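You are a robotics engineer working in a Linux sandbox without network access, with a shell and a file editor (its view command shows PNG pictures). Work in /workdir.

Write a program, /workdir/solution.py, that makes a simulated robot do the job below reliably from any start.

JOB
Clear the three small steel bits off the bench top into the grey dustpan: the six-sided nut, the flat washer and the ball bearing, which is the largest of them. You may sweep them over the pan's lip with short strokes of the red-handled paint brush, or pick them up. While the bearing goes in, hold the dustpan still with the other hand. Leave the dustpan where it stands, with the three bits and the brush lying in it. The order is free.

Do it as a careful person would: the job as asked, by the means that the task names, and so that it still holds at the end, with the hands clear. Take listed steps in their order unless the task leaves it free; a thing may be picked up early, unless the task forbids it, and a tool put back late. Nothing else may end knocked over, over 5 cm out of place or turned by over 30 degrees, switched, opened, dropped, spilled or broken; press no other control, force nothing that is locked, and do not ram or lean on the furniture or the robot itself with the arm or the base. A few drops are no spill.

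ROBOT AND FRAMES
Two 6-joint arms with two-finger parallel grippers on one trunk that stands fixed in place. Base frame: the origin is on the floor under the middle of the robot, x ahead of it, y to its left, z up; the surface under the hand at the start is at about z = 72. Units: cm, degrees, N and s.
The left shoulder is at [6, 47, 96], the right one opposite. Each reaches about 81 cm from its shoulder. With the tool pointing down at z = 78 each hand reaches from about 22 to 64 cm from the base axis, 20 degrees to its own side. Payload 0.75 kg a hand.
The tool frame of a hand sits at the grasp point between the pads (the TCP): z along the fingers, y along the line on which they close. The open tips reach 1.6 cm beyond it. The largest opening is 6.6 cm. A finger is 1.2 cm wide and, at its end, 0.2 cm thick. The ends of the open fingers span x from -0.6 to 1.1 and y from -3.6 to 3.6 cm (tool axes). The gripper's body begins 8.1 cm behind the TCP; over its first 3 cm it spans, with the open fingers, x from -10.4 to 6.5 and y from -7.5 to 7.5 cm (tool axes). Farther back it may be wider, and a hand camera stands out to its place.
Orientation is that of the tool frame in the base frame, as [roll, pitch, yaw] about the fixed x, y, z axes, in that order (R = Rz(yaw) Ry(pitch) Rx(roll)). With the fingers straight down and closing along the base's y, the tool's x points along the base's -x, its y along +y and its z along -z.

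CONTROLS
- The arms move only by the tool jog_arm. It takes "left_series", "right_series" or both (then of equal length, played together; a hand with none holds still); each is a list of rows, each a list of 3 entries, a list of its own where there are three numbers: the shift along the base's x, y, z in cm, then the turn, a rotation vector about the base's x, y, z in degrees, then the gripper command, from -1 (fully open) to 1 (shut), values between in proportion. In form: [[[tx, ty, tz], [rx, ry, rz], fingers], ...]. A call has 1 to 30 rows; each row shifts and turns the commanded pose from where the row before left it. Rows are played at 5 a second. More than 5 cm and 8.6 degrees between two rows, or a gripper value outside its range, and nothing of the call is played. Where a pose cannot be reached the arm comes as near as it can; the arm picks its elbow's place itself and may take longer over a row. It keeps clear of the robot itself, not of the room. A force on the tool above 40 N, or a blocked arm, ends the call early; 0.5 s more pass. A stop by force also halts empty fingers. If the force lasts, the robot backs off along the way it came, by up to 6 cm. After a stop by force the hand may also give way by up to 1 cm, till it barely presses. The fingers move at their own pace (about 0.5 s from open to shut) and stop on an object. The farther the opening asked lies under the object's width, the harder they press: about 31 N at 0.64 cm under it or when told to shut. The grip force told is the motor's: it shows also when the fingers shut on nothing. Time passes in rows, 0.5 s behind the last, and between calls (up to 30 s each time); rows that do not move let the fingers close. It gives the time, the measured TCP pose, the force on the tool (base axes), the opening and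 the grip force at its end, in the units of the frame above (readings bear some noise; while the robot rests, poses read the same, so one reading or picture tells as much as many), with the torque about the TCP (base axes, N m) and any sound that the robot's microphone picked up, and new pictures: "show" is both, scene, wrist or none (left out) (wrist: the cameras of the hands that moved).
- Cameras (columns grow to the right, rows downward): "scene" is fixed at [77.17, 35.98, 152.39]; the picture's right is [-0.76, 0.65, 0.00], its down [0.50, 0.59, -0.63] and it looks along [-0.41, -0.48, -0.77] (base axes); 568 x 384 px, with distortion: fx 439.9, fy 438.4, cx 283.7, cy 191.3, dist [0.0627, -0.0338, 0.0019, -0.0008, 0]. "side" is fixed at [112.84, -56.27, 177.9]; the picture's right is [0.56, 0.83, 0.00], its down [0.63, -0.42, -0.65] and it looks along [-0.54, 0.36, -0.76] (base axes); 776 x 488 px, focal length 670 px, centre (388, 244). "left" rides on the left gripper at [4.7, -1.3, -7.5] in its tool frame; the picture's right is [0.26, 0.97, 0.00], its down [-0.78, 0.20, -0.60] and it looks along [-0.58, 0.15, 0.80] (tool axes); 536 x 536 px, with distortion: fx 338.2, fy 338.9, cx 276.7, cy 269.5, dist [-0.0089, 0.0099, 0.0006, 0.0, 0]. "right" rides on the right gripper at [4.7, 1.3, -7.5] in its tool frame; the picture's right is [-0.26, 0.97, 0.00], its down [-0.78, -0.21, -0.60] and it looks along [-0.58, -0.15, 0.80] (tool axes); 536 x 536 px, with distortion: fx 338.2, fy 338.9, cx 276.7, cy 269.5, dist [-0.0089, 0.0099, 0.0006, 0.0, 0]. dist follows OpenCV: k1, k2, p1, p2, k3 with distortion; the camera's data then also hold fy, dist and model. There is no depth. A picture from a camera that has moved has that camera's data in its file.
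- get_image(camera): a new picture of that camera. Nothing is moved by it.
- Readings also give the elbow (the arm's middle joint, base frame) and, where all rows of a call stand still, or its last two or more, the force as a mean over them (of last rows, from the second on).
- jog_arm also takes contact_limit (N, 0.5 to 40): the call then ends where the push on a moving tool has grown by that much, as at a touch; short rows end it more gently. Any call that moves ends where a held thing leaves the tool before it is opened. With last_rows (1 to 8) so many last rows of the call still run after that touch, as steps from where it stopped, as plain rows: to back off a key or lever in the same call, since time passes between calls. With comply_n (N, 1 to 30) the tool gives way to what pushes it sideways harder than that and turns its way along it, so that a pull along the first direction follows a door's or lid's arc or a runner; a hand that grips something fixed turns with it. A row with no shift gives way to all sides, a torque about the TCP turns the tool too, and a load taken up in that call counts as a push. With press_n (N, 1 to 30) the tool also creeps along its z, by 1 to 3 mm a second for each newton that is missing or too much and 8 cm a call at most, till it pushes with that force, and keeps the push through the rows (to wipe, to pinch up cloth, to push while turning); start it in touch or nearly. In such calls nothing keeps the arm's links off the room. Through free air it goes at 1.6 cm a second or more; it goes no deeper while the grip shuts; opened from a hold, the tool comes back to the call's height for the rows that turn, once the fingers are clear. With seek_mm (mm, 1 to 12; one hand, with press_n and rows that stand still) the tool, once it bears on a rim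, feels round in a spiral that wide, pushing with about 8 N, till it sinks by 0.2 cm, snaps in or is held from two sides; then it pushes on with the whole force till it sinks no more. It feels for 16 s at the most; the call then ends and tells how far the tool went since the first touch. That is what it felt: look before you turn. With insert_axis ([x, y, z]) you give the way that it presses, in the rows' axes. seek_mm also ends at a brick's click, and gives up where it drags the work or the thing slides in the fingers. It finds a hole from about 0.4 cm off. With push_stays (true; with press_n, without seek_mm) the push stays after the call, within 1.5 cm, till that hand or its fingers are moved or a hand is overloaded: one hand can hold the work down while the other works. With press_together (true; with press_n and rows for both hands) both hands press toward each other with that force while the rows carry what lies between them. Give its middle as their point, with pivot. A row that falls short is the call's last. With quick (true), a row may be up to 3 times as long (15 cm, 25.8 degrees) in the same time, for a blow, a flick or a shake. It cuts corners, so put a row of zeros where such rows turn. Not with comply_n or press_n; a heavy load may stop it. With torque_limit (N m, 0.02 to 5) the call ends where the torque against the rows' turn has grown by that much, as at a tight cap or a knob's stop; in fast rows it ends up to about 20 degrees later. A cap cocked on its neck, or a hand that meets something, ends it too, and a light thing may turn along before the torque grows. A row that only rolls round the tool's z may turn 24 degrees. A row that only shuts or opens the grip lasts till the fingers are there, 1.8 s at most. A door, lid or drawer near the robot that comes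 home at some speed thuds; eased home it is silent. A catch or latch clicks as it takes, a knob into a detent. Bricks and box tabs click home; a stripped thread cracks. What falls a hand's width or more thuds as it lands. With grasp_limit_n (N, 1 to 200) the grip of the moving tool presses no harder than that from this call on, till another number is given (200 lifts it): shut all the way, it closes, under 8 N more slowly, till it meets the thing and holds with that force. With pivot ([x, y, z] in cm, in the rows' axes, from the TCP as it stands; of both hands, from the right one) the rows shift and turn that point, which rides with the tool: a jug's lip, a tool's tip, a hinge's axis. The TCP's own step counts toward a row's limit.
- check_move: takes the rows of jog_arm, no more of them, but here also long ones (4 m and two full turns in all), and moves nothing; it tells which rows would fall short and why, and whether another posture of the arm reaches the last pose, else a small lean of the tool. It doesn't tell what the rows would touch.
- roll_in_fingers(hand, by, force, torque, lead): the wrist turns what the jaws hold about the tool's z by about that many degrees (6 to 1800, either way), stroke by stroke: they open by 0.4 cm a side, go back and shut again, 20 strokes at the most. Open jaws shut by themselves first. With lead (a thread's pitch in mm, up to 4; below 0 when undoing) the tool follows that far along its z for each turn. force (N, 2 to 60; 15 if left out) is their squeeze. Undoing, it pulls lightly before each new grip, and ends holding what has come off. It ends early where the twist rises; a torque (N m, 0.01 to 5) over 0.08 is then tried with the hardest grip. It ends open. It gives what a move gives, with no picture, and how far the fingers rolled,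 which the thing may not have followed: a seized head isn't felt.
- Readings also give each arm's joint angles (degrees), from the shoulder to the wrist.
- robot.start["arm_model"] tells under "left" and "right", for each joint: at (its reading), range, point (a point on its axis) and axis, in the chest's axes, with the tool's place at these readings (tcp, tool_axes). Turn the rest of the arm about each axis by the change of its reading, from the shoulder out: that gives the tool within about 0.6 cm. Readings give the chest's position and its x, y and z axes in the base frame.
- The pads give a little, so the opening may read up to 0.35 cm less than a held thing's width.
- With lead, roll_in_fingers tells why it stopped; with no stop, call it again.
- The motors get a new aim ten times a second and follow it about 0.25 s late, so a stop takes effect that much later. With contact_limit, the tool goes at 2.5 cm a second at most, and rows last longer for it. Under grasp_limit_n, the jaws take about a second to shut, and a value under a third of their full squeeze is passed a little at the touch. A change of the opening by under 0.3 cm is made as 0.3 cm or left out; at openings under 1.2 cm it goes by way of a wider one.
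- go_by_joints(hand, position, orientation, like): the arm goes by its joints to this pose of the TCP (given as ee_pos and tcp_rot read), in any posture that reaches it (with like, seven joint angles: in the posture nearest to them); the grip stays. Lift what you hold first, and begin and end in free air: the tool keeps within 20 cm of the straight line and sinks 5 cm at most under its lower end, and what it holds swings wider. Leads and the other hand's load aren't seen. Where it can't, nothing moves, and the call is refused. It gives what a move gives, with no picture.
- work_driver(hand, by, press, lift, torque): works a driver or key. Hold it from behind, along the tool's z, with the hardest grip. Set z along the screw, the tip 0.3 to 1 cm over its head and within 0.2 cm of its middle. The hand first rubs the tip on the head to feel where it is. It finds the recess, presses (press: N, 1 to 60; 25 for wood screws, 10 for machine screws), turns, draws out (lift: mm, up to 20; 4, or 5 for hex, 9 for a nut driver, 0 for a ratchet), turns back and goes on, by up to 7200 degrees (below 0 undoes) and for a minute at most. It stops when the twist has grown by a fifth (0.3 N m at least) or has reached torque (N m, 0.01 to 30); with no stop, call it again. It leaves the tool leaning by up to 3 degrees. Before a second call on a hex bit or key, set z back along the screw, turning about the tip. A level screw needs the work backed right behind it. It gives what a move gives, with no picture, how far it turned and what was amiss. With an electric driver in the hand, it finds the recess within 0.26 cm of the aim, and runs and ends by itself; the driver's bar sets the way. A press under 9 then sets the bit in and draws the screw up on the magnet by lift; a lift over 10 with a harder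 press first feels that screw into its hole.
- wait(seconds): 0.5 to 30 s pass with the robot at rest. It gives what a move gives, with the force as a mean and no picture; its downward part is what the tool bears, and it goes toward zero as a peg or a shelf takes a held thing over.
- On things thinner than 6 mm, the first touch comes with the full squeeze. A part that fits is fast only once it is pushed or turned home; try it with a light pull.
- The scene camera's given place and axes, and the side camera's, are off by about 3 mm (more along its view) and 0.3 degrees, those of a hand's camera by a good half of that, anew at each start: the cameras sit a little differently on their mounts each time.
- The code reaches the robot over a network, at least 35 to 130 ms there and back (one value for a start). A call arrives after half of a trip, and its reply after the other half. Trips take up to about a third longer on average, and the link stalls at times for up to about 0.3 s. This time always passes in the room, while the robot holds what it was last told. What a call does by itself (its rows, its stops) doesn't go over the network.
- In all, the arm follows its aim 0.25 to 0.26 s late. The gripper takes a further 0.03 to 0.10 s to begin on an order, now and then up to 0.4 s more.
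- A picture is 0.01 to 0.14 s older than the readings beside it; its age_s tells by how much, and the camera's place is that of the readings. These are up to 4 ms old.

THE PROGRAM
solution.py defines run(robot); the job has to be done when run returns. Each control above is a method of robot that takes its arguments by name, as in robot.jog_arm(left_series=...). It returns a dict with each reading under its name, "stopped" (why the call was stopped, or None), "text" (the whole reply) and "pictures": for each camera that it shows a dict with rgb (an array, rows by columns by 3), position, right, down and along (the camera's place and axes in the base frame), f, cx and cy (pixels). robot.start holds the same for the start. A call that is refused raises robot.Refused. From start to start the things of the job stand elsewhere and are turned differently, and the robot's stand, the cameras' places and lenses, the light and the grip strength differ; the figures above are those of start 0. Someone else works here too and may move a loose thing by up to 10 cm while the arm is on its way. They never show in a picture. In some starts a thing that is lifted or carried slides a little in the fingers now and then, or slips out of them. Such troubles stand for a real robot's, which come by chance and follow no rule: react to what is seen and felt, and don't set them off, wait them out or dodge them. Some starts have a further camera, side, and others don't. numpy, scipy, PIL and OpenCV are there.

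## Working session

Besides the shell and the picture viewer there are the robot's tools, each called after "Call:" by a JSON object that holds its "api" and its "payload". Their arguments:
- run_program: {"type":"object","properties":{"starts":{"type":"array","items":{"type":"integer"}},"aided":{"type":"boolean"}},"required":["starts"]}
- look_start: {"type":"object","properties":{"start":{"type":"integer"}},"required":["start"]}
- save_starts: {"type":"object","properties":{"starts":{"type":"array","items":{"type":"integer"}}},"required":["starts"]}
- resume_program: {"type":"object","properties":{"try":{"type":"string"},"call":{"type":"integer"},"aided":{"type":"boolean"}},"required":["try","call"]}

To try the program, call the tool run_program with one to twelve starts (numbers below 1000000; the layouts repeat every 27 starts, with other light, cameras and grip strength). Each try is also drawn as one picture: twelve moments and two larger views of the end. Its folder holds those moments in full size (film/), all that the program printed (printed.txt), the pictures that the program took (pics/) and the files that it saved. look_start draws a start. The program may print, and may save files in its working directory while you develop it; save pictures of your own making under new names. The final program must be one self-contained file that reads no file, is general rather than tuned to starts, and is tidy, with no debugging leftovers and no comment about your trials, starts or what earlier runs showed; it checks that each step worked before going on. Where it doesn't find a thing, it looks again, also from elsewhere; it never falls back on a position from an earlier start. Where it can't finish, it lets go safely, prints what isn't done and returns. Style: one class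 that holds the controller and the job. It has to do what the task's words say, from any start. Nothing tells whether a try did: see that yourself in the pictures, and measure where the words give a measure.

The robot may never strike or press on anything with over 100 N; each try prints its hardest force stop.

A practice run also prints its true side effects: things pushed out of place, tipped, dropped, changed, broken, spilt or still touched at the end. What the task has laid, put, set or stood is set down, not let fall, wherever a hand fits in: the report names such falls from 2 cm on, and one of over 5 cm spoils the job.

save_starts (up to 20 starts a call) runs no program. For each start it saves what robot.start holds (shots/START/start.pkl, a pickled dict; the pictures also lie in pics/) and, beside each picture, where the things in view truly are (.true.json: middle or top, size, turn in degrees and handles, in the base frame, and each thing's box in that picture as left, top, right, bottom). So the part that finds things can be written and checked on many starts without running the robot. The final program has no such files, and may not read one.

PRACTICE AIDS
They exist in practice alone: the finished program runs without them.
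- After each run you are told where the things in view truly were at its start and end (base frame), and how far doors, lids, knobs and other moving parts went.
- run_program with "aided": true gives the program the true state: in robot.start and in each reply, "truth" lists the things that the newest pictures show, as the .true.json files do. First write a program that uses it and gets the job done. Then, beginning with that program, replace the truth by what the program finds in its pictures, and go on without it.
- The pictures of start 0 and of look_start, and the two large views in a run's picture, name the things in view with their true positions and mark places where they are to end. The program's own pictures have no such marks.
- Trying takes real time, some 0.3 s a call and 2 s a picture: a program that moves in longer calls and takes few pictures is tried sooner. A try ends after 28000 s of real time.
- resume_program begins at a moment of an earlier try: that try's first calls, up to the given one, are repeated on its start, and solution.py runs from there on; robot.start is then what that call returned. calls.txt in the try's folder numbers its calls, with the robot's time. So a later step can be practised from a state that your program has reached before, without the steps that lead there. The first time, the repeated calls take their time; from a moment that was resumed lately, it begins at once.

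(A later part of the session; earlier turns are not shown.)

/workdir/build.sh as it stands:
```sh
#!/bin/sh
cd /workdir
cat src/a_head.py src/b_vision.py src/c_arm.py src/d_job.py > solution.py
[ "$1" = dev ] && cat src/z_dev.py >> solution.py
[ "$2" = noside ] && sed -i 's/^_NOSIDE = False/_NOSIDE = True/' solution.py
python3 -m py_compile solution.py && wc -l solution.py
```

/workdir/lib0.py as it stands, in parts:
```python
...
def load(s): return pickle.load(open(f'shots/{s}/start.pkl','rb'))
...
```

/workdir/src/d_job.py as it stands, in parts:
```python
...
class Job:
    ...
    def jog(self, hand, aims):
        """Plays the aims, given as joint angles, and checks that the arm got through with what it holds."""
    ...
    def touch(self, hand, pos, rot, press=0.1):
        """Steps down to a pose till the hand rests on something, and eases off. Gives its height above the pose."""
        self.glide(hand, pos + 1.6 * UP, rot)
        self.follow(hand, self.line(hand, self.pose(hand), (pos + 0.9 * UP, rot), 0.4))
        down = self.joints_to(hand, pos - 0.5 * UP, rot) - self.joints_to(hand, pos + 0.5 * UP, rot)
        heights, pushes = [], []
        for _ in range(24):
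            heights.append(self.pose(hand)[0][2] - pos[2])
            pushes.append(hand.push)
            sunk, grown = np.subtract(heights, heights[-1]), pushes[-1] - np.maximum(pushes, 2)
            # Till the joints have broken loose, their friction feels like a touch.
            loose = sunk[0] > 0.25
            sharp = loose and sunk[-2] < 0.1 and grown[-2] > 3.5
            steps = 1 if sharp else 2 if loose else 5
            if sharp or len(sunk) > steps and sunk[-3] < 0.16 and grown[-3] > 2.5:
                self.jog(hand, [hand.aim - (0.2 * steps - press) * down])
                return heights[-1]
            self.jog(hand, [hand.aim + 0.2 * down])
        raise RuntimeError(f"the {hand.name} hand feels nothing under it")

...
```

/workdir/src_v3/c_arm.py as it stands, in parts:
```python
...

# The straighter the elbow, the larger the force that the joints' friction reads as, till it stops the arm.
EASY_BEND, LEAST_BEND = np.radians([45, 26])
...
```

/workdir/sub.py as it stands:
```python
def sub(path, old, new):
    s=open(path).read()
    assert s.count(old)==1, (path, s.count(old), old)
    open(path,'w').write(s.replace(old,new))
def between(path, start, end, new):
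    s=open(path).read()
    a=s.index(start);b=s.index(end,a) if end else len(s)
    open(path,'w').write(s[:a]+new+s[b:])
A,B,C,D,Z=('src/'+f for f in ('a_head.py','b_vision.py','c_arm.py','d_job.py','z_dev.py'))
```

Call:
{"api": "run_program", "payload": {"starts": [801080,377923,174823,684598,130224,694616,496353,93411,36118], "aided": false}}

```text
start 801080: the program ran to its end; ended at 295 s after 224 calls; force stops 0; side effects: none; picture: runs/019_start801080/film.png
truly, at the start (base frame, cm): nut middle [32.1, 25.4, 72.4], turned 89.0 degrees; dustpan middle [45.6, 4.7, 75.2], turned 11.0 degrees; washer middle [54.8, 21.6, 72.1], turned 98.0 degrees; spare bearing middle [37.6, 38.4, 72.5], turned 66.0 degrees; paint brush middle [38.7, -21.9, 72.8], turned -9.0 degrees
truly, at the end (base frame, cm): nut middle [43.8, 10.4, 72.7], turned 16.0 degrees; dustpan middle [45.6, 4.9, 75.2], turned 10.0 degrees; washer middle [46.5, 6.8, 72.5], turned 176.0 degrees; spare bearing middle [47.8, 11.6, 72.9], turned 38.0 degrees; paint brush middle [52.6, 4.5, 73.2], turned 68.0 degrees; burnt copper hank middle [52.5, -37.9, 72.9], turned -55.0 degrees; burnt copper hank middle [53.6, -43.6, 72.9], turned -160.0 degrees; copper scrap tray middle [55.5, -42.2, 73.7], turned -88.0 degrees; burnt copper hank middle [57.9, -40.0, 72.9], turned -102.0 degrees; burnt copper hank middle [57.6, -47.2, 72.9], turned -32.0 degrees; taped screwdriver middle [70.6, 48.2, 72.9], turned 21.0 degrees
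truly, parts that move: kitchen scale tare button slides from 0 (shut) to 2 (open) mm: -0 at the start, -0 to -0 on the way, -0 at the end; pliers handle turns from 0 (shut) to 32 (open) degrees: -0 at the start, -0 to -0 on the way, -0 at the end
Setback: the nut isn't under the hand any more.
The bits and the brush lie in the dustpan.

start 377923: the program ran to its end; ended at 251 s after 188 calls; force stops 0; side effects: none; picture: runs/019_start377923/film.png
truly, at the start (base frame, cm): nut middle [29.0, 11.6, 72.4], turned 36.0 degrees; dustpan middle [40.3, -7.5, 75.2], turned 6.0 degrees; washer middle [51.5, 21.6, 72.1], turned 88.0 degrees; spare bearing middle [32.9, 24.5, 72.5], turned 68.0 degrees; paint brush middle [56.3, -36.5, 72.8], turned 165.0 degrees
truly, at the end (base frame, cm): nut middle [49.3, -13.4, 72.8], turned 27.0 degrees; dustpan middle [40.5, -7.7, 75.2], turned 7.0 degrees; washer middle [39.6, -1.9, 72.5], turned -101.0 degrees; spare bearing middle [43.0, 0.9, 72.9], turned -145.0 degrees; paint brush middle [45.7, -8.4, 73.2], turned 67.0 degrees; burnt copper hank middle [53.9, -49.7, 72.9], turned -55.0 degrees; burnt copper hank middle [55.0, -55.4, 72.9], turned -160.0 degrees; copper scrap tray middle [56.9, -54.0, 73.7], turned -88.0 degrees; burnt copper hank middle [59.3, -51.8, 72.9], turned -102.0 degrees; burnt copper hank middle [59.0, -59.0, 72.9], turned -32.0 degrees; tool drawer middle [46.0, 54.9, 58.6], slid to 0.0 (shut 0.0, open 32.0)
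truly, parts that move: parts drawer slides from 0 (shut) to 320 (open) mm: 0 at the start, 0 to 0 on the way, 0 at the end; tape drawer slides from 0 (shut) to 320 (open) mm: 0 at the start, 0 to 0 on the way, 0 at the end; tool drawer slides from 0 (shut) to 320 (open) mm: 0 at the start, 0 to 0 on the way, 0 at the end; kitchen scale tare button slides from 0 (shut) to 2 (open) mm: -0 at the start, -0 to -0 on the way, -0 at the end; pliers handle turns from 0 (shut) to 32 (open) degrees: -0 at the start, -0 to -0 on the way, -0 at the end
The bits and the brush lie in the dustpan.

start 174823: the program ran to its end; ended at 239 s after 178 calls; force stops 0; side effects: none; picture: runs/019_start174823/film.png
truly, at the start (base frame, cm): nut middle [52.7, 15.2, 72.4], turned -123.0 degrees; dustpan middle [40.6, -7.2, 75.2], turned 14.0 degrees; washer middle [51.1, 19.8, 72.1], turned 156.0 degrees; spare bearing middle [40.5, 23.0, 72.5], turned -14.0 degrees; paint brush middle [45.4, -31.5, 72.8], turned -172.0 degrees
truly, at the end (base frame, cm): nut middle [41.7, -2.0, 72.8], turned -158.0 degrees; dustpan middle [40.8, -7.2, 75.2], turned 14.0 degrees; washer middle [46.3, 5.4, 74.3], turned 149.0 degrees; spare bearing middle [42.0, 1.7, 72.9], turned -56.0 degrees; paint brush middle [46.0, -6.5, 73.2], turned 75.0 degrees; burnt copper hank middle [52.5, -44.7, 72.9], turned -55.0 degrees; burnt copper hank middle [53.6, -50.4, 72.9], turned -160.0 degrees; copper scrap tray middle [55.5, -49.0, 73.7], turned -88.0 degrees; burnt copper hank middle [57.9, -46.8, 72.9], turned -102.0 degrees; burnt copper hank middle [57.6, -54.0, 72.9], turned -32.0 degrees; taped screwdriver middle [70.6, 48.2, 72.9], turned 21.0 degrees
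truly, parts that move: tape drawer slides from 0 (shut) to 320 (open) mm: 0 at the start, 0 to 0 on the way, 0 at the end; tool drawer slides from 0 (shut) to 320 (open) mm: 0 at the start, 0 to 0 on the way, 0 at the end; pliers handle turns from 0 (shut) to 32 (open) degrees: -0 at the start, -0 to -0 on the way, -0 at the end; kitchen scale tare button slides from 0 (shut) to 2 (open) mm: -0 at the start, -0 to -0 on the way, -0 at the end
Setback: the left hand's move ended early (stopped in row 10 (left hand): the held thing left the tool; the commanded pose is now the measured one).
The bits and the brush lie in the dustpan.

start 684598: the program ran to its end; ended at 385 s after 258 calls; force stops 0; side effects: none; picture: runs/019_start684598/film.png
truly, at the start (base frame, cm): nut middle [38.5, 38.8, 72.4], turned -81.0 degrees; dustpan middle [54.4, 7.6, 75.2], turned 18.0 degrees; washer middle [48.5, 31.1, 72.1], turned -137.0 degrees; spare bearing middle [38.4, 44.9, 72.5], turned -107.0 degrees; paint brush middle [64.2, -20.6, 72.8], turned 152.0 degrees; taped screwdriver middle [70.6, 53.2, 72.9], turned 21.0 degrees; burnt copper hank middle [52.5, -34.1, 72.9], turned -55.0 degrees
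truly, at the end (base frame, cm): nut middle [53.0, 17.6, 72.8], turned 58.0 degrees; dustpan middle [54.3, 7.7, 75.2], turned 18.0 degrees; washer middle [57.9, 8.7, 72.5], turned 86.0 degrees; spare bearing middle [54.5, 13.1, 72.9], turned 102.0 degrees; paint brush middle [62.5, 10.3, 73.2], turned -71.0 degrees; burnt copper hank middle [52.5, -34.1, 72.9], turned -55.0 degrees; burnt copper hank middle [53.6, -39.8, 72.9], turned -160.0 degrees; copper scrap tray middle [55.5, -38.4, 73.7], turned -88.0 degrees; burnt copper hank middle [57.9, -36.2, 72.9], turned -102.0 degrees; burnt copper hank middle [57.6, -43.4, 72.9], turned -32.0 degrees; taped screwdriver middle [70.6, 53.2, 72.9], turned 21.0 degrees
truly, parts that move: kitchen scale tare button slides from 0 (shut) to 2 (open) mm: -0 at the start, -0 to -0 on the way, -0 at the end; pliers handle turns from 0 (shut) to 32 (open) degrees: -0 at the start, -0 to -0 on the way, -0 at the end
The bits and the brush lie in the dustpan.

start 130224: the program ran to its end; ended at 247 s after 182 calls; force stops 0; side effects: none; picture: runs/019_start130224/film.png
truly, at the start (base frame, cm): nut middle [33.7, 26.5, 72.4], turned 118.0 degrees; dustpan middle [40.4, 3.5, 75.2], turned 17.0 degrees; washer middle [61.6, 30.8, 72.1], turned -18.0 degrees; spare bearing middle [30.8, 35.8, 72.5], turned -168.0 degrees; paint brush middle [63.9, -21.0, 72.8], turned -16.0 degrees; burnt copper hank middle [52.5, -34.1, 72.9], turned -55.0 degrees
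truly, at the end (base frame, cm): nut middle [41.3, 3.3, 72.7], turned -17.0 degrees; dustpan middle [40.4, 3.4, 75.2], turned 17.0 degrees; washer middle [38.3, 7.1, 72.5], turned -109.0 degrees; spare bearing middle [41.7, 11.0, 72.9], turned 173.0 degrees; paint brush middle [46.2, 4.9, 73.2], turned 77.0 degrees; burnt copper hank middle [52.5, -34.1, 72.9], turned -55.0 degrees; burnt copper hank middle [53.6, -39.8, 72.9], turned -160.0 degrees; copper scrap tray middle [55.5, -38.4, 73.7], turned -88.0 degrees; burnt copper hank middle [57.9, -36.2, 72.9], turned -102.0 degrees; burnt copper hank middle [57.6, -43.4, 72.9], turned -32.0 degrees
truly, parts that move: kitchen scale tare button slides from 0 (shut) to 2 (open) mm: -0 at the start, -0 to -0 on the way, -0 at the end; pliers handle turns from 0 (shut) to 32 (open) degrees: -0 at the start, -0 to -0 on the way, -0 at the end
The bits and the brush lie in the dustpan.

start 694616: the program ran to its end; ended at 279 s after 215 calls; force stops 1, the hardest at 40 N; side effects: none; picture: runs/019_start694616/film.png
truly, at the start (base frame, cm): nut middle [38.6, 23.9, 72.4], turned -36.0 degrees; dustpan middle [40.3, 2.6, 75.2], turned -173.0 degrees; washer middle [46.2, 25.4, 72.1], turned 11.0 degrees; spare bearing middle [23.4, 22.9, 72.5], turned 34.0 degrees; paint brush middle [43.7, -21.5, 72.8], turned 21.0 degrees
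truly, at the end (base frame, cm): nut middle [39.9, -1.1, 72.7], turned -164.0 degrees; dustpan middle [40.3, 2.4, 75.2], turned -173.0 degrees; washer middle [30.9, 3.4, 72.5], turned 32.0 degrees; spare bearing middle [31.6, 9.3, 73.0], turned -57.0 degrees; paint brush middle [34.5, 0.7, 73.2], turned 66.0 degrees; burnt copper hank middle [47.5, -34.9, 72.9], turned -55.0 degrees; burnt copper hank middle [48.6, -40.6, 72.9], turned -160.0 degrees; copper scrap tray middle [50.5, -39.2, 73.7], turned -88.0 degrees; burnt copper hank middle [52.9, -37.0, 72.9], turned -102.0 degrees; burnt copper hank middle [52.6, -44.2, 72.9], turned -32.0 degrees; taped screwdriver middle [65.6, 53.2, 72.9], turned 21.0 degrees; kitchen scale tare button middle [65.4, -45.2, 73.9], slid to -0.0 (shut 0.0, open 0.2)
truly, parts that move: kitchen scale tare button slides from 0 (shut) to 2 (open) mm: -0 at the start, -0 to -0 on the way, -0 at the end; pliers handle turns from 0 (shut) to 32 (open) degrees: -0 at the start, -0 to -0 on the way, -0 at the end
Setback: the nut isn't under the hand any more.
Setback: the nut isn't where it was seen.
Setback: the left hand's move ended early (stopped in row 1 (left hand): the force on the tool passed its limit at 40 N (the readings are from after the stop); the commanded pose is now the measured one).
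The bits and the brush lie in the dustpan.

start 496353: the program ran to its end; ended at 266 s after 206 calls; force stops 0; side effects: none; picture: runs/019_start496353/film.png
truly, at the start (base frame, cm): nut middle [32.0, 18.9, 72.4], turned 164.0 degrees; dustpan middle [55.6, 0.8, 75.2], turned 147.0 degrees; washer middle [61.3, 25.2, 72.1], turned 88.0 degrees; spare bearing middle [31.2, 36.1, 72.5], turned -62.0 degrees; paint brush middle [52.0, -22.5, 72.8], turned 0.0 degrees; tape drawer middle [41.0, 15.6, 58.6], slid to 0.0 (shut 0.0, open 32.0)
truly, at the end (base frame, cm): nut middle [47.1, 6.2, 72.8], turned -38.0 degrees; dustpan middle [55.8, 1.1, 75.2], turned 147.0 degrees; washer middle [49.7, 8.0, 72.5], turned 74.0 degrees; spare bearing middle [52.6, 12.5, 73.0], turned 151.0 degrees; paint brush middle [51.7, 4.5, 73.2], turned 27.0 degrees; burnt copper hank middle [52.5, -41.2, 72.9], turned -55.0 degrees; burnt copper hank middle [53.6, -46.9, 72.9], turned -160.0 degrees; copper scrap tray middle [55.5, -45.5, 73.7], turned -88.0 degrees; burnt copper hank middle [57.9, -43.3, 72.9], turned -102.0 degrees; burnt copper hank middle [57.6, -50.5, 72.9], turned -32.0 degrees; parts drawer middle [41.0, -28.7, 58.6], slid to 0.0 (shut 0.0, open 32.0); taped screwdriver middle [70.6, 53.2, 72.9], turned 21.0 degrees; tape drawer middle [41.0, 15.6, 58.6], slid to 0.0 (shut 0.0, open 32.0)
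truly, parts that move: tape drawer slides from 0 (shut) to 320 (open) mm: 0 at the start, 0 to 0 on the way, 0 at the end; parts drawer slides from 0 (shut) to 320 (open) mm: 0 at the start, 0 to 0 on the way, 0 at the end; kitchen scale tare button slides from 0 (shut) to 2 (open) mm: -0 at the start, -0 to -0 on the way, -0 at the end; pliers handle turns from 0 (shut) to 32 (open) degrees: -0 at the start, -0 to -0 on the way, -0 at the end
The bits and the brush lie in the dustpan.

start 93411: the program ran to its end; ended at 305 s after 253 calls; force stops 0; side effects: none; picture: runs/019_start93411/film.png
truly, at the start (base frame, cm): nut middle [48.7, 25.1, 72.4], turned -25.0 degrees; dustpan middle [43.6, -2.0, 75.2], turned -87.0 degrees; washer middle [40.9, 23.9, 72.1], turned -23.0 degrees; spare bearing middle [23.5, 23.2, 72.5], turned 54.0 degrees; paint brush middle [48.7, -28.0, 72.8], turned -3.0 degrees
truly, at the end (base frame, cm): nut middle [37.0, -2.6, 72.7], turned -87.0 degrees; dustpan middle [43.7, -2.2, 75.2], turned -88.0 degrees; washer middle [41.9, -2.1, 72.5], turned 77.0 degrees; spare bearing middle [37.0, -6.2, 72.9], turned 23.0 degrees; paint brush middle [43.2, -8.9, 73.2], turned 32.0 degrees; burnt copper hank middle [52.5, -41.4, 72.9], turned -55.0 degrees; burnt copper hank middle [53.6, -47.1, 72.9], turned -160.0 degrees; copper scrap tray middle [55.5, -45.7, 73.7], turned -88.0 degrees; burnt copper hank middle [57.9, -43.5, 72.9], turned -102.0 degrees; burnt copper hank middle [57.6, -50.7, 72.9], turned -32.0 degrees; taped screwdriver middle [70.6, 53.2, 72.9], turned 21.0 degrees
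truly, parts that move: tape drawer slides from 0 (shut) to 320 (open) mm: 0 at the start, 0 to 0 on the way, 0 at the end; parts drawer slides from 0 (shut) to 320 (open) mm: 0 at the start, 0 to 0 on the way, 0 at the end; kitchen scale tare button slides from 0 (shut) to 2 (open) mm: -0 at the start, -0 to -0 on the way, -0 at the end; pliers handle turns from 0 (shut) to 32 (open) degrees: -0 at the start, -0 to -0 on the way, -0 at the end
Setback: the left hand's move ended early (stopped in row 19 (left hand): the held thing left the tool; the commanded pose is now the measured one).
The bits and the brush lie in the dustpan.

start 36118: the program ran to its end; ended at 243 s after 193 calls; force stops 0; side effects: none; picture: runs/019_start36118/film.png
truly, at the start (base frame, cm): nut middle [22.1, 24.3, 72.4], turned -140.0 degrees; dustpan middle [47.4, -5.4, 75.2], turned -172.0 degrees; washer middle [44.8, 14.5, 72.1], turned -169.0 degrees; spare bearing middle [28.5, 30.0, 72.5], turned -46.0 degrees; paint brush middle [41.3, -26.0, 72.8], turned 0.0 degrees
truly, at the end (base frame, cm): nut middle [46.1, -2.4, 72.7], turned 31.0 degrees; dustpan middle [47.4, -5.2, 75.2], turned -171.0 degrees; washer middle [36.7, -5.0, 72.6], turned 171.0 degrees; spare bearing middle [38.0, 0.2, 73.0], turned 81.0 degrees; paint brush middle [41.9, -5.0, 73.2], turned -107.0 degrees; burnt copper hank middle [41.8, -44.7, 72.9], turned -55.0 degrees; burnt copper hank middle [42.9, -50.4, 72.9], turned -160.0 degrees; copper scrap tray middle [44.8, -49.0, 73.7], turned -88.0 degrees; burnt copper hank middle [47.2, -46.8, 72.9], turned -102.0 degrees; burnt copper hank middle [46.9, -54.0, 72.9], turned -32.0 degrees; kitchen scale tare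 button middle [59.7, -55.0, 73.9], slid to -0.0 (shut 0.0, open 0.2); taped screwdriver middle [70.6, 53.2, 72.9], turned 21.0 degrees; kitchen scale middle [68.3, -49.5, 72.9], turned -90.0 degrees
truly, parts that move: kitchen scale tare button slides from 0 (shut) to 2 (open) mm: -0 at the start, -0 to -0 on the way, -0 at the end; pliers handle turns from 0 (shut) to 32 (open) degrees: -0 at the start, -0 to -0 on the way, -0 at the end; tape drawer slides from 0 (shut) to 320 (open) mm: 0 at the start, 0 to 0 on the way, 0 at the end
The bits and the brush lie in the dustpan.
```

View /workdir/runs/019_start174823/film.png

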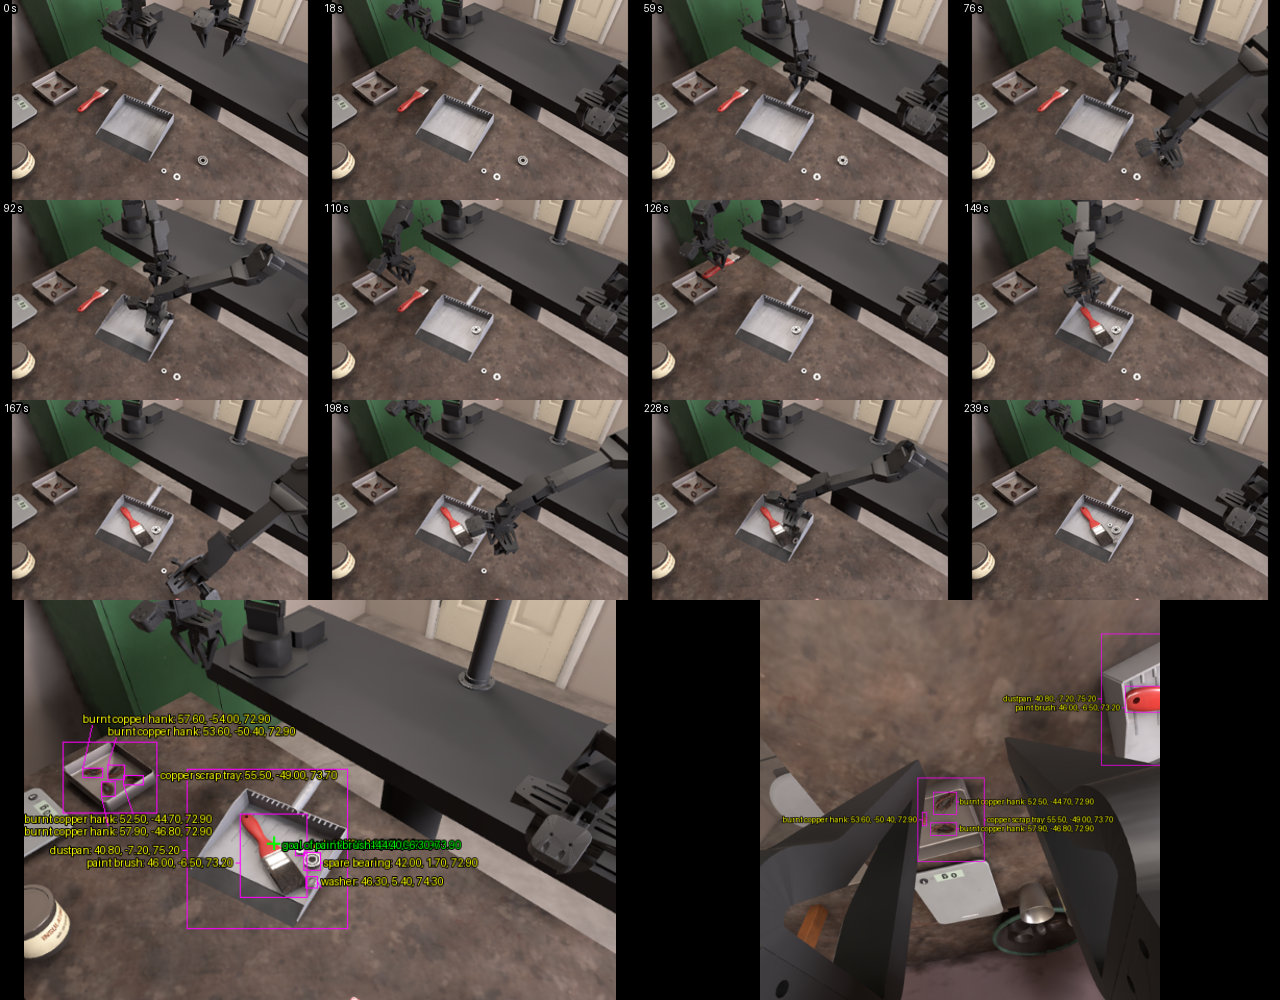

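```bash
cd /workdir && ls runs/019_start174823 runs/019_start174823/pics | tr '\n' ' '; echo; for r in 174823 93411 694616; do echo == $r; grep -n -B5 -A2 "stopped\|left the tool\|limit" runs/019_start$r/calls.txt | cut -c1-220 | head -30; done; head -5 runs/019_start174823/calls.txt | cut -c1-300
```

```text
runs/019_start174823: calls.txt film film.png pics printed.txt solution.py  runs/019_start174823/pics: 000_left.json 000_left.png 000_right.json 000_right.png 000_scene.json 000_scene.png 000_side.json 000_side.png 004_left.json 004_left.png 008_right.json 008_right.png 010_scene.json 010_scene.png 011_side.json 011_side.png 012_left.json 012_left.png 013_right.json 013_right.png 016_right.json 016_right.png 017_scene.json 017_scene.png 018_side.json 018_side.png 025_left.json 025_left.png 029_left.json 029_left.png 041_left.json 041_left.png 046_left.json 046_left.png 047_scene.json 047_scene.png 048_side.json 048_side.png 065_left.json 065_left.png 066_scene.json 066_scene.png 067_side.json 067_side.png 075_right.json 075_right.png 078_right.json 078_right.png 089_right.json 089_right.png 094_right.json 094_right.png 095_scene.json 095_scene.png 096_side.json 096_side.png 114_right.json 114_right.png 115_scene.json 115_scene.png 116_side.json 116_side.png 120_left.json 120_left.png 124_left.json 124_left.png 137_left.json 137_left.png 144_left.json 144_left.png 146_scene.json 146_scene.png 147_side.json 147_side.png 148_left.json 148_left.png 149_right.json 149_right.png 152_left.json 152_left.png 155_left.json 155_left.png 167_left.json 167_left.png 171_left.json 171_left.png 172_scene.json 172_scene.png 173_side.json 173_side.png 192_left.json 192_left.png 193_scene.json 193_scene.png 194_side.json 194_side.png 196_scene.json 196_scene.png 197_side.json 197_side.png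 198_left.json 198_left.png 199_right.json 199_right.png 
== 174823
== 93411
== 694616
1 4.2 s jog_arm
2 7.3 s jog_arm
3 7.3 s get_image
4 11.0 s jog_arm
5 14.1 s jog_arm
```

```bash
cd /workdir && python3 - <<'EOF'
from PIL import Image
import json,numpy as np
d='runs/019_start174823/pics/'
def crop(n,P,r):
    j=json.load(open(d+n+'.json'));j=j.get('camera',j)
    v=np.subtract(P,j['position']);x,y,z=[v@np.array(j[k]) for k in('right','down','along')]
    u,w=j['cx']+j['f']*x/z,j['cy']+j['f']*y/z;s=r*j['f']/z
    return Image.open(d+n+'.png').convert('RGB').crop((int(u-s),int(w-s),int(u+s),int(w+s))).resize((400,400),Image.BICUBIC)
P=[46.3,5.4,74.3]
ims=[crop(n,P,7) for n in('144_left','192_left','196_scene','197_side','171_left','148_left')]
o=Image.new('RGB',(1200,800))
for i,m in enumerate(ims):o.paste(m,(i%3*400,i//3*400))
o.save('v/w174823.png')
EOF
```

```text
(no output)
```

View /workdir/v/w174823.png

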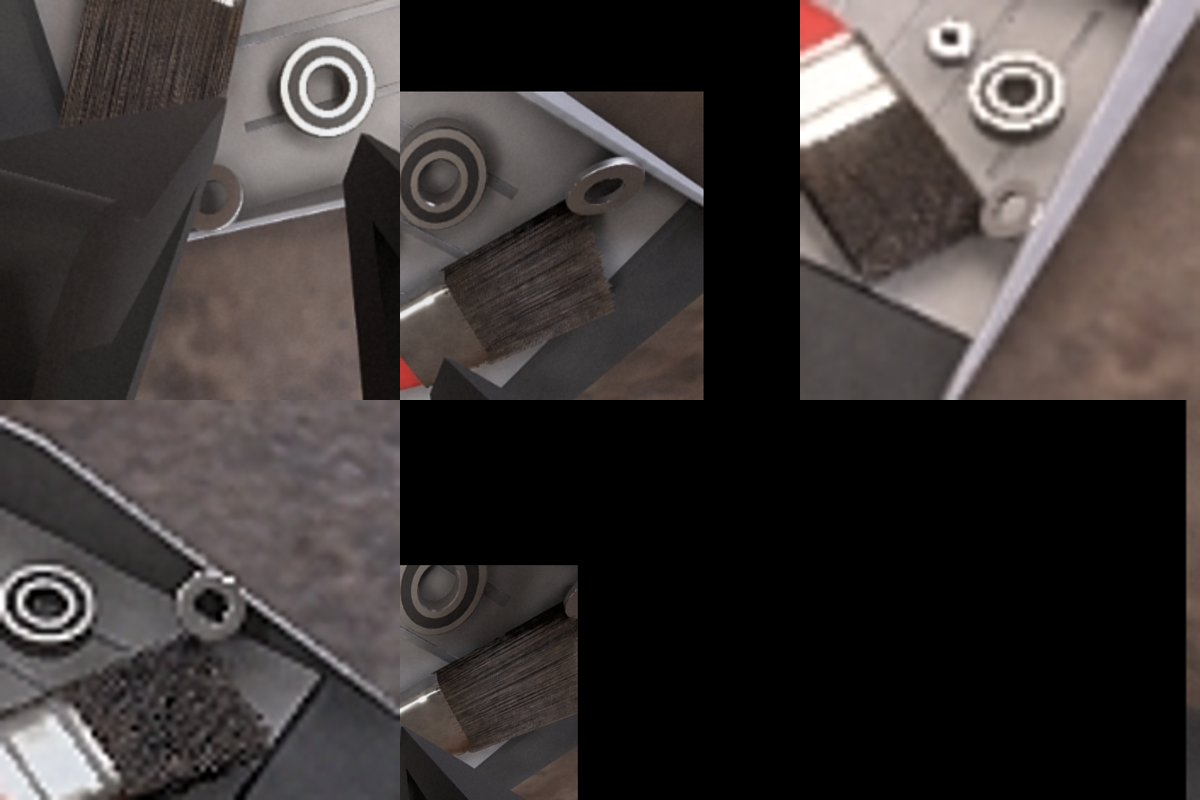

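```bash
cd /workdir && cat > ends.py <<'EOF'
"""start: pan0(x y yaw) pan1(x y yaw) nut washer bearing (x y z) brush (x y z yaw)"""
import sys,numpy as np
for l in sys.stdin:
    if not l.strip(): continue
    v=np.array(l.replace(',',' ').split(),float);s=int(v[0]);p0,p1=v[1:4],v[4:7];a=np.radians(p1[2]);R=np.array([[np.cos(a),-np.sin(a)],[np.sin(a),np.cos(a)]])
    o=f"{s:7d} L{s%27:<2d} pan moved {np.hypot(*(p1-p0)[:2]):.1f} cm {abs((p1[2]-p0[2]+180)%360-180):.0f} deg"
    for n,q,r in zip(('nut','wa','be'),v[7:16].reshape(3,3),(.87,1.2,1.75)):
        x,y=(q[:2]-p1[:2])@R;o+=f" | {n} {x:5.1f} {y:5.1f} z{q[2]:.1f}"+('' if -4.3<x<12.5 and abs(y)<12.1 else ' OUT')
    b=v[16:];c=np.radians(b[3]);e=[(b[:2]+t*np.array([np.cos(c),np.sin(c)])-p1[:2])@R for t in(-11.1,11)]
    print(o,'| brush ends',*(np.round(x,0) for x in e),f'z{b[2]}','' if all(-4.3<x<17 and abs(y)<12.2 for x,y in e) else 'OUT')
EOF
python3 ends.py <<'EOF'
801080 45.6 4.7 11 45.6 4.9 10 43.8 10.4 72.7 46.5 6.8 72.5 47.8 11.6 72.9 52.6 4.5 73.2 68
377923 40.3 -7.5 6 40.5 -7.7 7 49.3 -13.4 72.8 39.6 -1.9 72.5 43.0 0.9 72.9 45.7 -8.4 73.2 67
174823 40.6 -7.2 14 40.8 -7.2 14 41.7 -2.0 72.8 46.3 5.4 74.3 42.0 1.7 72.9 46.0 -6.5 73.2 75
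684598 54.4 7.6 18 54.3 7.7 18 53.0 17.6 72.8 57.9 8.7 72.5 54.5 13.1 72.9 62.5 10.3 73.2 -71
130224 40.4 3.5 17 40.4 3.4 17 41.3 3.3 72.7 38.3 7.1 72.5 41.7 11.0 72.9 46.2 4.9 73.2 77
694616 40.3 2.6 -173 40.3 2.4 -173 39.9 -1.1 72.7 30.9 3.4 72.5 31.6 9.3 73.0 34.5 0.7 73.2 66
496353 55.6 0.8 147 55.8 1.1 147 47.1 6.2 72.8 49.7 8.0 72.5 52.6 12.5 73.0 51.7 4.5 73.2 27
93411 43.6 -2.0 -87 43.7 -2.2 -88 37.0 -2.6 72.7 41.9 -2.1 72.5 37.0 -6.2 72.9 43.2 -8.9 73.2 32
36118 47.4 -5.4 -172 47.4 -5.2 -171 46.1 -2.4 72.7 36.7 -5.0 72.6 38.0 0.2 73.0 41.9 -5.0 73.2 -107
EOF
ls runs/019_start694616/pics | grep png | tr '\n' ' '
```

```text
 801080 L17 pan moved 0.2 cm 1 deg | nut  -0.8   5.7 z72.7 | wa   1.2   1.7 z72.5 | be   3.3   6.2 z72.9 | brush ends [  1. -11.] [13.  8.] z73.2 
 377923 L4  pan moved 0.3 cm 1 deg | nut   8.0  -6.7 z72.8 | wa  -0.2   5.9 z72.5 | be   3.5   8.2 z72.9 | brush ends [ -0. -11.] [11.  8.] z73.2 
 174823 L25 pan moved 0.2 cm 0 deg | nut   2.1   4.8 z72.8 | wa   8.4  10.9 z74.3 | be   3.3   8.3 z72.9 | brush ends [ -0. -10.] [11.  9.] z73.2 
 684598 L13 pan moved 0.1 cm 0 deg | nut   1.8   9.8 z72.8 | wa   3.7  -0.2 z72.5 | be   1.9   5.1 z72.9 | brush ends [ 8. 11.] [  9. -11.] z73.2 
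 130224 L3  pan moved 0.1 cm 0 deg | nut   0.8  -0.4 z72.7 | wa  -0.9   4.2 z72.5 | be   3.5   6.9 z72.9 | brush ends [  0. -10.] [11.  9.] z73.2 
 694616 L14 pan moved 0.2 cm 0 deg | nut   0.8   3.4 z72.7 | wa   9.2  -2.1 z72.5 | be   7.8  -7.9 z73.0 | brush ends [12. 10.] [ 0. -8.] z73.2 
 496353 L12 pan moved 0.4 cm 0 deg | nut  10.1   0.5 z72.8 | wa   8.9  -2.5 z72.5 | be   8.9  -7.8 z73.0 | brush ends [11.  9.] [ -0. -10.] z73.2 
  93411 L18 pan moved 0.2 cm 1 deg | nut   0.2  -6.7 z72.7 | wa  -0.2  -1.8 z72.5 | be   3.8  -6.8 z72.9 | brush ends [ 12. -10.] [1. 9.] z73.2 
  36118 L19 pan moved 0.2 cm 1 deg | nut   0.8  -3.0 z72.7 | wa  10.5  -1.9 z72.6 | be   8.4  -6.8 z73.0 | brush ends [  1. -11.] [10.  9.] z73.2 
000_left.png 000_right.png 000_scene.png 000_side.png 004_left.png 008_right.png 010_scene.png 011_side.png 012_left.png 013_right.png 016_right.png 017_scene.png 018_side.png 024_left.png 027_left.png 039_left.png 044_left.png 045_scene.png 046_side.png 062_left.png 063_scene.png 064_side.png 071_right.png 074_right.png 087_right.png 092_right.png 093_scene.png 094_side.png 113_right.png 114_scene.png 115_side.png 118_left.png 122_left.png 134_left.png 138_left.png 139_scene.png 140_side.png 156_left.png 157_scene.png 158_side.png 161_left.png 164_left.png 169_left.png 171_scene.png 172_side.png 173_left.png 174_right.png 177_left.png 180_left.png 191_left.png 196_left.png 200_left.png 209_left.png 214_left.png 215_scene.png 216_side.png 232_left.png 233_scene.png 234_side.png 236_scene.png 237_side.png 238_left.png 239_right.png 
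```

View /workdir/runs/019_start694616/film.png

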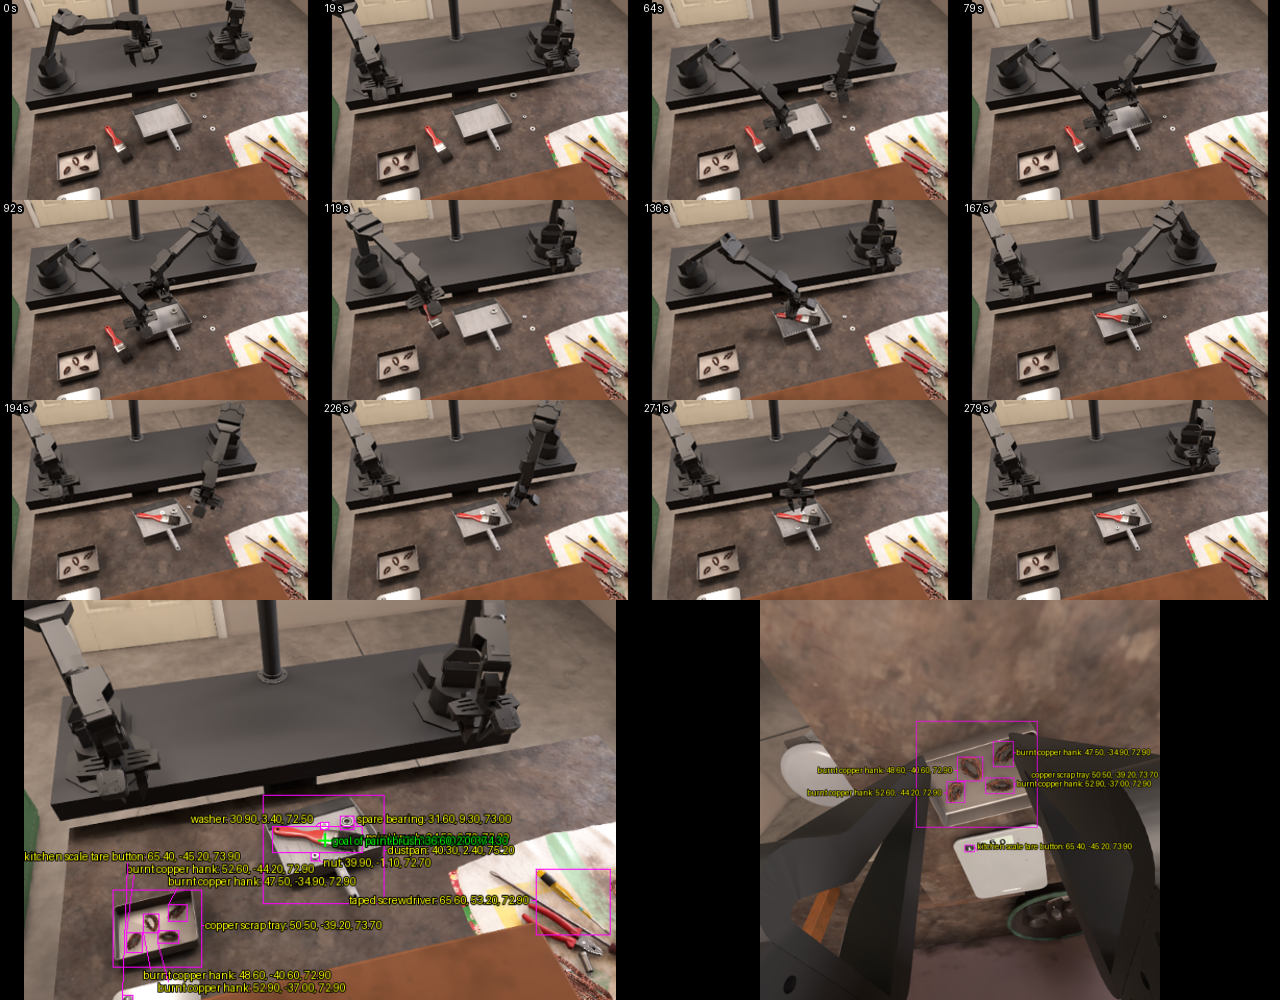

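```bash
cd /workdir && cp solution.py final_v3.py && sed -n 176,196p runs/019_start694616/calls.txt | tr '\n' ';'; cat > solution.py <<'EOF'
def run(robot):
    s = robot.start
    print({k: s[k] for k in s if k.startswith("left") or k == "time_s"})
    for g in (0.2, 0.35, 0.5, 1.0):
        r = robot.jog_arm(left_series=[[[0, 0, 0], [0, 0, 0], g]])
        print(g, r["stopped"], r["left_ee_pos"], r["left_tcp_rot"], r["left_wrist_force"], r["left_width"], r["left_gripper_force"])
EOF
```

```text
176 238.8 s jog_arm;177 240.3 s jog_arm;178 240.4 s get_image;179 241.5 s jog_arm;180 242.6 s jog_arm;181 243.4 s jog_arm;182 244.1 s jog_arm;183 244.9 s jog_arm;184 245.6 s jog_arm;185 246.4 s jog_arm;186 247.2 s jog_arm;187 247.2 s get_image;188 248.3 s jog_arm;189 249.9 s jog_arm;190 256.5 s jog_arm;191 256.5 s get_image;192 256.6 s get_image;193 256.6 s get_image;194 258.1 s jog_arm;195 259.1 s jog_arm;196 260.2 s jog_arm;
```

Call:
{"api": "resume_program", "payload": {"try": "019_start694616", "call": 189}}

```text
start 694616: the program ran to its end; ended at 254 s after 4 calls; force stops 1, the hardest at 40 N; side effects: none; picture: runs/020_start694616/film.png
truly, at the start (base frame, cm): nut middle [38.6, 23.9, 72.4], turned -36.0 degrees; dustpan middle [40.3, 2.6, 75.2], turned -173.0 degrees; washer middle [46.2, 25.4, 72.1], turned 11.0 degrees; spare bearing middle [23.4, 22.9, 72.5], turned 34.0 degrees; paint brush middle [43.7, -21.5, 72.8], turned 21.0 degrees
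truly, at the end (base frame, cm): nut middle [30.6, 18.4, 72.4], turned -39.0 degrees; dustpan middle [40.3, 2.6, 75.2], turned -173.0 degrees; washer middle [30.9, 3.5, 72.5], turned 32.0 degrees; spare bearing middle [31.6, 9.4, 73.0], turned -57.0 degrees; paint brush middle [34.5, 0.8, 73.2], turned 66.0 degrees; burnt copper hank middle [47.5, -34.9, 72.9], turned -55.0 degrees; burnt copper hank middle [48.6, -40.6, 72.9], turned -160.0 degrees; copper scrap tray middle [50.5, -39.2, 73.7], turned -88.0 degrees; burnt copper hank middle [52.9, -37.0, 72.9], turned -102.0 degrees; burnt copper hank middle [52.6, -44.2, 72.9], turned -32.0 degrees; kitchen scale tare button middle [65.4, -45.2, 73.9], slid to -0.0 (shut 0.0, open 0.2)
truly, parts that move: kitchen scale tare button slides from 0 (shut) to 2 (open) mm: -0 at the start, -0 to -0 on the way, -0 at the end; pliers handle turns from 0 (shut) to 32 (open) degrees: -0 at the start, -0 to -0 on the way, -0 at the end
{'time_s': 249.9, 'left_ee_pos': [30.64, 18.31, 79.19], 'left_tcp_rot': [-176.6, -10.1, 114.4], 'left_wrist_force': [-0.9, 0.4, -9.8], 'left_wrist_torque': [-0.33, -0.26, 0.01], 'left_width': 1.73, 'left_gripper_force': 33.3, 'left_joint angles': [49.1, 28.8, 0.0, 104.5, 0.5, 57.3, -16.5], 'left_elbow': [18.92, 32.09, 119.41], "left joints allow a turn about the tool's z of": [150.0, -190.0]}
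0.2 None [30.7, 18.26, 79.31] [-176.6, -9.8, 114.3] [2.4, -4.1, -7.4] 2.65 0.0
0.35 None [30.77, 18.27, 79.37] [-176.8, -9.8, 114.2] [5.6, -5.9, -7.0] 2.14 0.1
0.5 None [30.76, 18.26, 79.41] [-176.8, -9.8, 114.4] [-0.3, 1.9, -8.1] 1.67 0.0
1.0 None [30.72, 18.2, 79.42] [-176.5, -9.7, 114.2] [1.6, -3.3, -6.2] 0.0 25.6
```

```bash
cd /workdir && sed -n 150,178p runs/019_start694616/calls.txt | tr '\n' ';'; cat > solution.py <<'EOF'
def run(robot):
    s = robot.start
    print({k: s[k] for k in s if k in ("left_ee_pos", "left_tcp_rot", "left_wrist_force", "left_wrist_torque", "left_width", "time_s", "stopped")})
    r = robot.wait(seconds=0.5)
    print(r["left_ee_pos"], r["left_wrist_force"], r["left_width"])
    r = robot.jog_arm(left_series=[[[0, 0, 0], [0, 0, 0], 1]])
    print(r["stopped"], r["left_ee_pos"], r["left_tcp_rot"], r["left_wrist_force"], r["left_width"], r["left_gripper_force"])
EOF
```

```text
150 198.2 s get_image;151 201.4 s jog_arm;152 201.4 s get_image;153 201.6 s get_image;154 201.7 s get_image;155 202.2 s get_image;156 214.7 s jog_arm;157 214.8 s get_image;158 217.3 s jog_arm;159 218.8 s jog_arm;160 218.9 s get_image;161 220.0 s jog_arm;162 221.1 s jog_arm;163 221.9 s jog_arm;164 222.7 s jog_arm;165 223.4 s jog_arm;166 224.2 s jog_arm;167 224.9 s jog_arm;168 225.7 s jog_arm;169 226.4 s jog_arm;170 226.5 s get_image;171 227.4 s jog_arm;172 228.3 s jog_arm;173 230.7 s jog_arm;174 236.2 s jog_arm;175 236.2 s get_image;176 238.8 s jog_arm;177 240.3 s jog_arm;178 240.4 s get_image;
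```

Call:
{"api": "resume_program", "payload": {"try": "019_start694616", "call": 170}}

```text
start 694616: the program ran to its end; ended at 229 s after 2 calls; force stops 0; side effects: nut is still touched; picture: runs/021_start694616/film.png
truly, at the start (base frame, cm): nut middle [38.6, 23.9, 72.4], turned -36.0 degrees; dustpan middle [40.3, 2.6, 75.2], turned -173.0 degrees; washer middle [46.2, 25.4, 72.1], turned 11.0 degrees; spare bearing middle [23.4, 22.9, 72.5], turned 34.0 degrees; paint brush middle [43.7, -21.5, 72.8], turned 21.0 degrees
truly, at the end (base frame, cm): nut middle [30.5, 18.0, 72.5], turned -39.0 degrees; dustpan middle [40.3, 2.6, 75.2], turned -173.0 degrees; washer middle [30.9, 3.5, 72.5], turned 32.0 degrees; spare bearing middle [31.6, 9.4, 73.0], turned -57.0 degrees; paint brush middle [34.5, 0.8, 73.2], turned 66.0 degrees; burnt copper hank middle [47.5, -34.9, 72.9], turned -55.0 degrees; burnt copper hank middle [48.6, -40.6, 72.9], turned -160.0 degrees; copper scrap tray middle [50.5, -39.2, 73.7], turned -88.0 degrees; burnt copper hank middle [52.9, -37.0, 72.9], turned -102.0 degrees; burnt copper hank middle [52.6, -44.2, 72.9], turned -32.0 degrees; kitchen scale tare button middle [65.4, -45.2, 73.9], slid to -0.0 (shut 0.0, open 0.2)
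truly, parts that move: kitchen scale tare button slides from 0 (shut) to 2 (open) mm: -0 at the start, -0 to -0 on the way, -0 at the end; pliers handle turns from 0 (shut) to 32 (open) degrees: -0 at the start, -0 to -0 on the way, -0 at the end
{'stopped': None, 'time_s': 226.5, 'left_ee_pos': [31.27, 18.68, 73.99], 'left_tcp_rot': [179.0, -17.9, -114.2], 'left_wrist_force': [-5.2, 8.0, 13.9], 'left_wrist_torque': [0.24, 0.23, -0.09], 'left_width': 4.01}
[31.28, 18.68, 73.99] [-6.3, 7.7, 15.2] 4.01
None [31.17, 18.69, 73.97] [178.7, -17.9, -114.1] [-8.5, 8.7, 12.7] 1.73 33.1
```

```bash
cd /workdir && python3 - <<'EOF'
from sub import *
sub(D,'''                self.jog(hand, [hand.aim - (0.2 * steps - press) * down])
''','''                beyond = max(0.2 * steps, grown[-1 - steps] / STIFFNESS)
                self.jog(hand, [hand.aim - (beyond - press) * down])
''')
sub(C,'''# The straighter the elbow,''','''# About how hard the tool presses, in N, for each cm that its aim lies beyond what it touches.
STIFFNESS = 20.0

# The straighter the elbow,''')
EOF
./build.sh dev
```

```text
1444 solution.py
```

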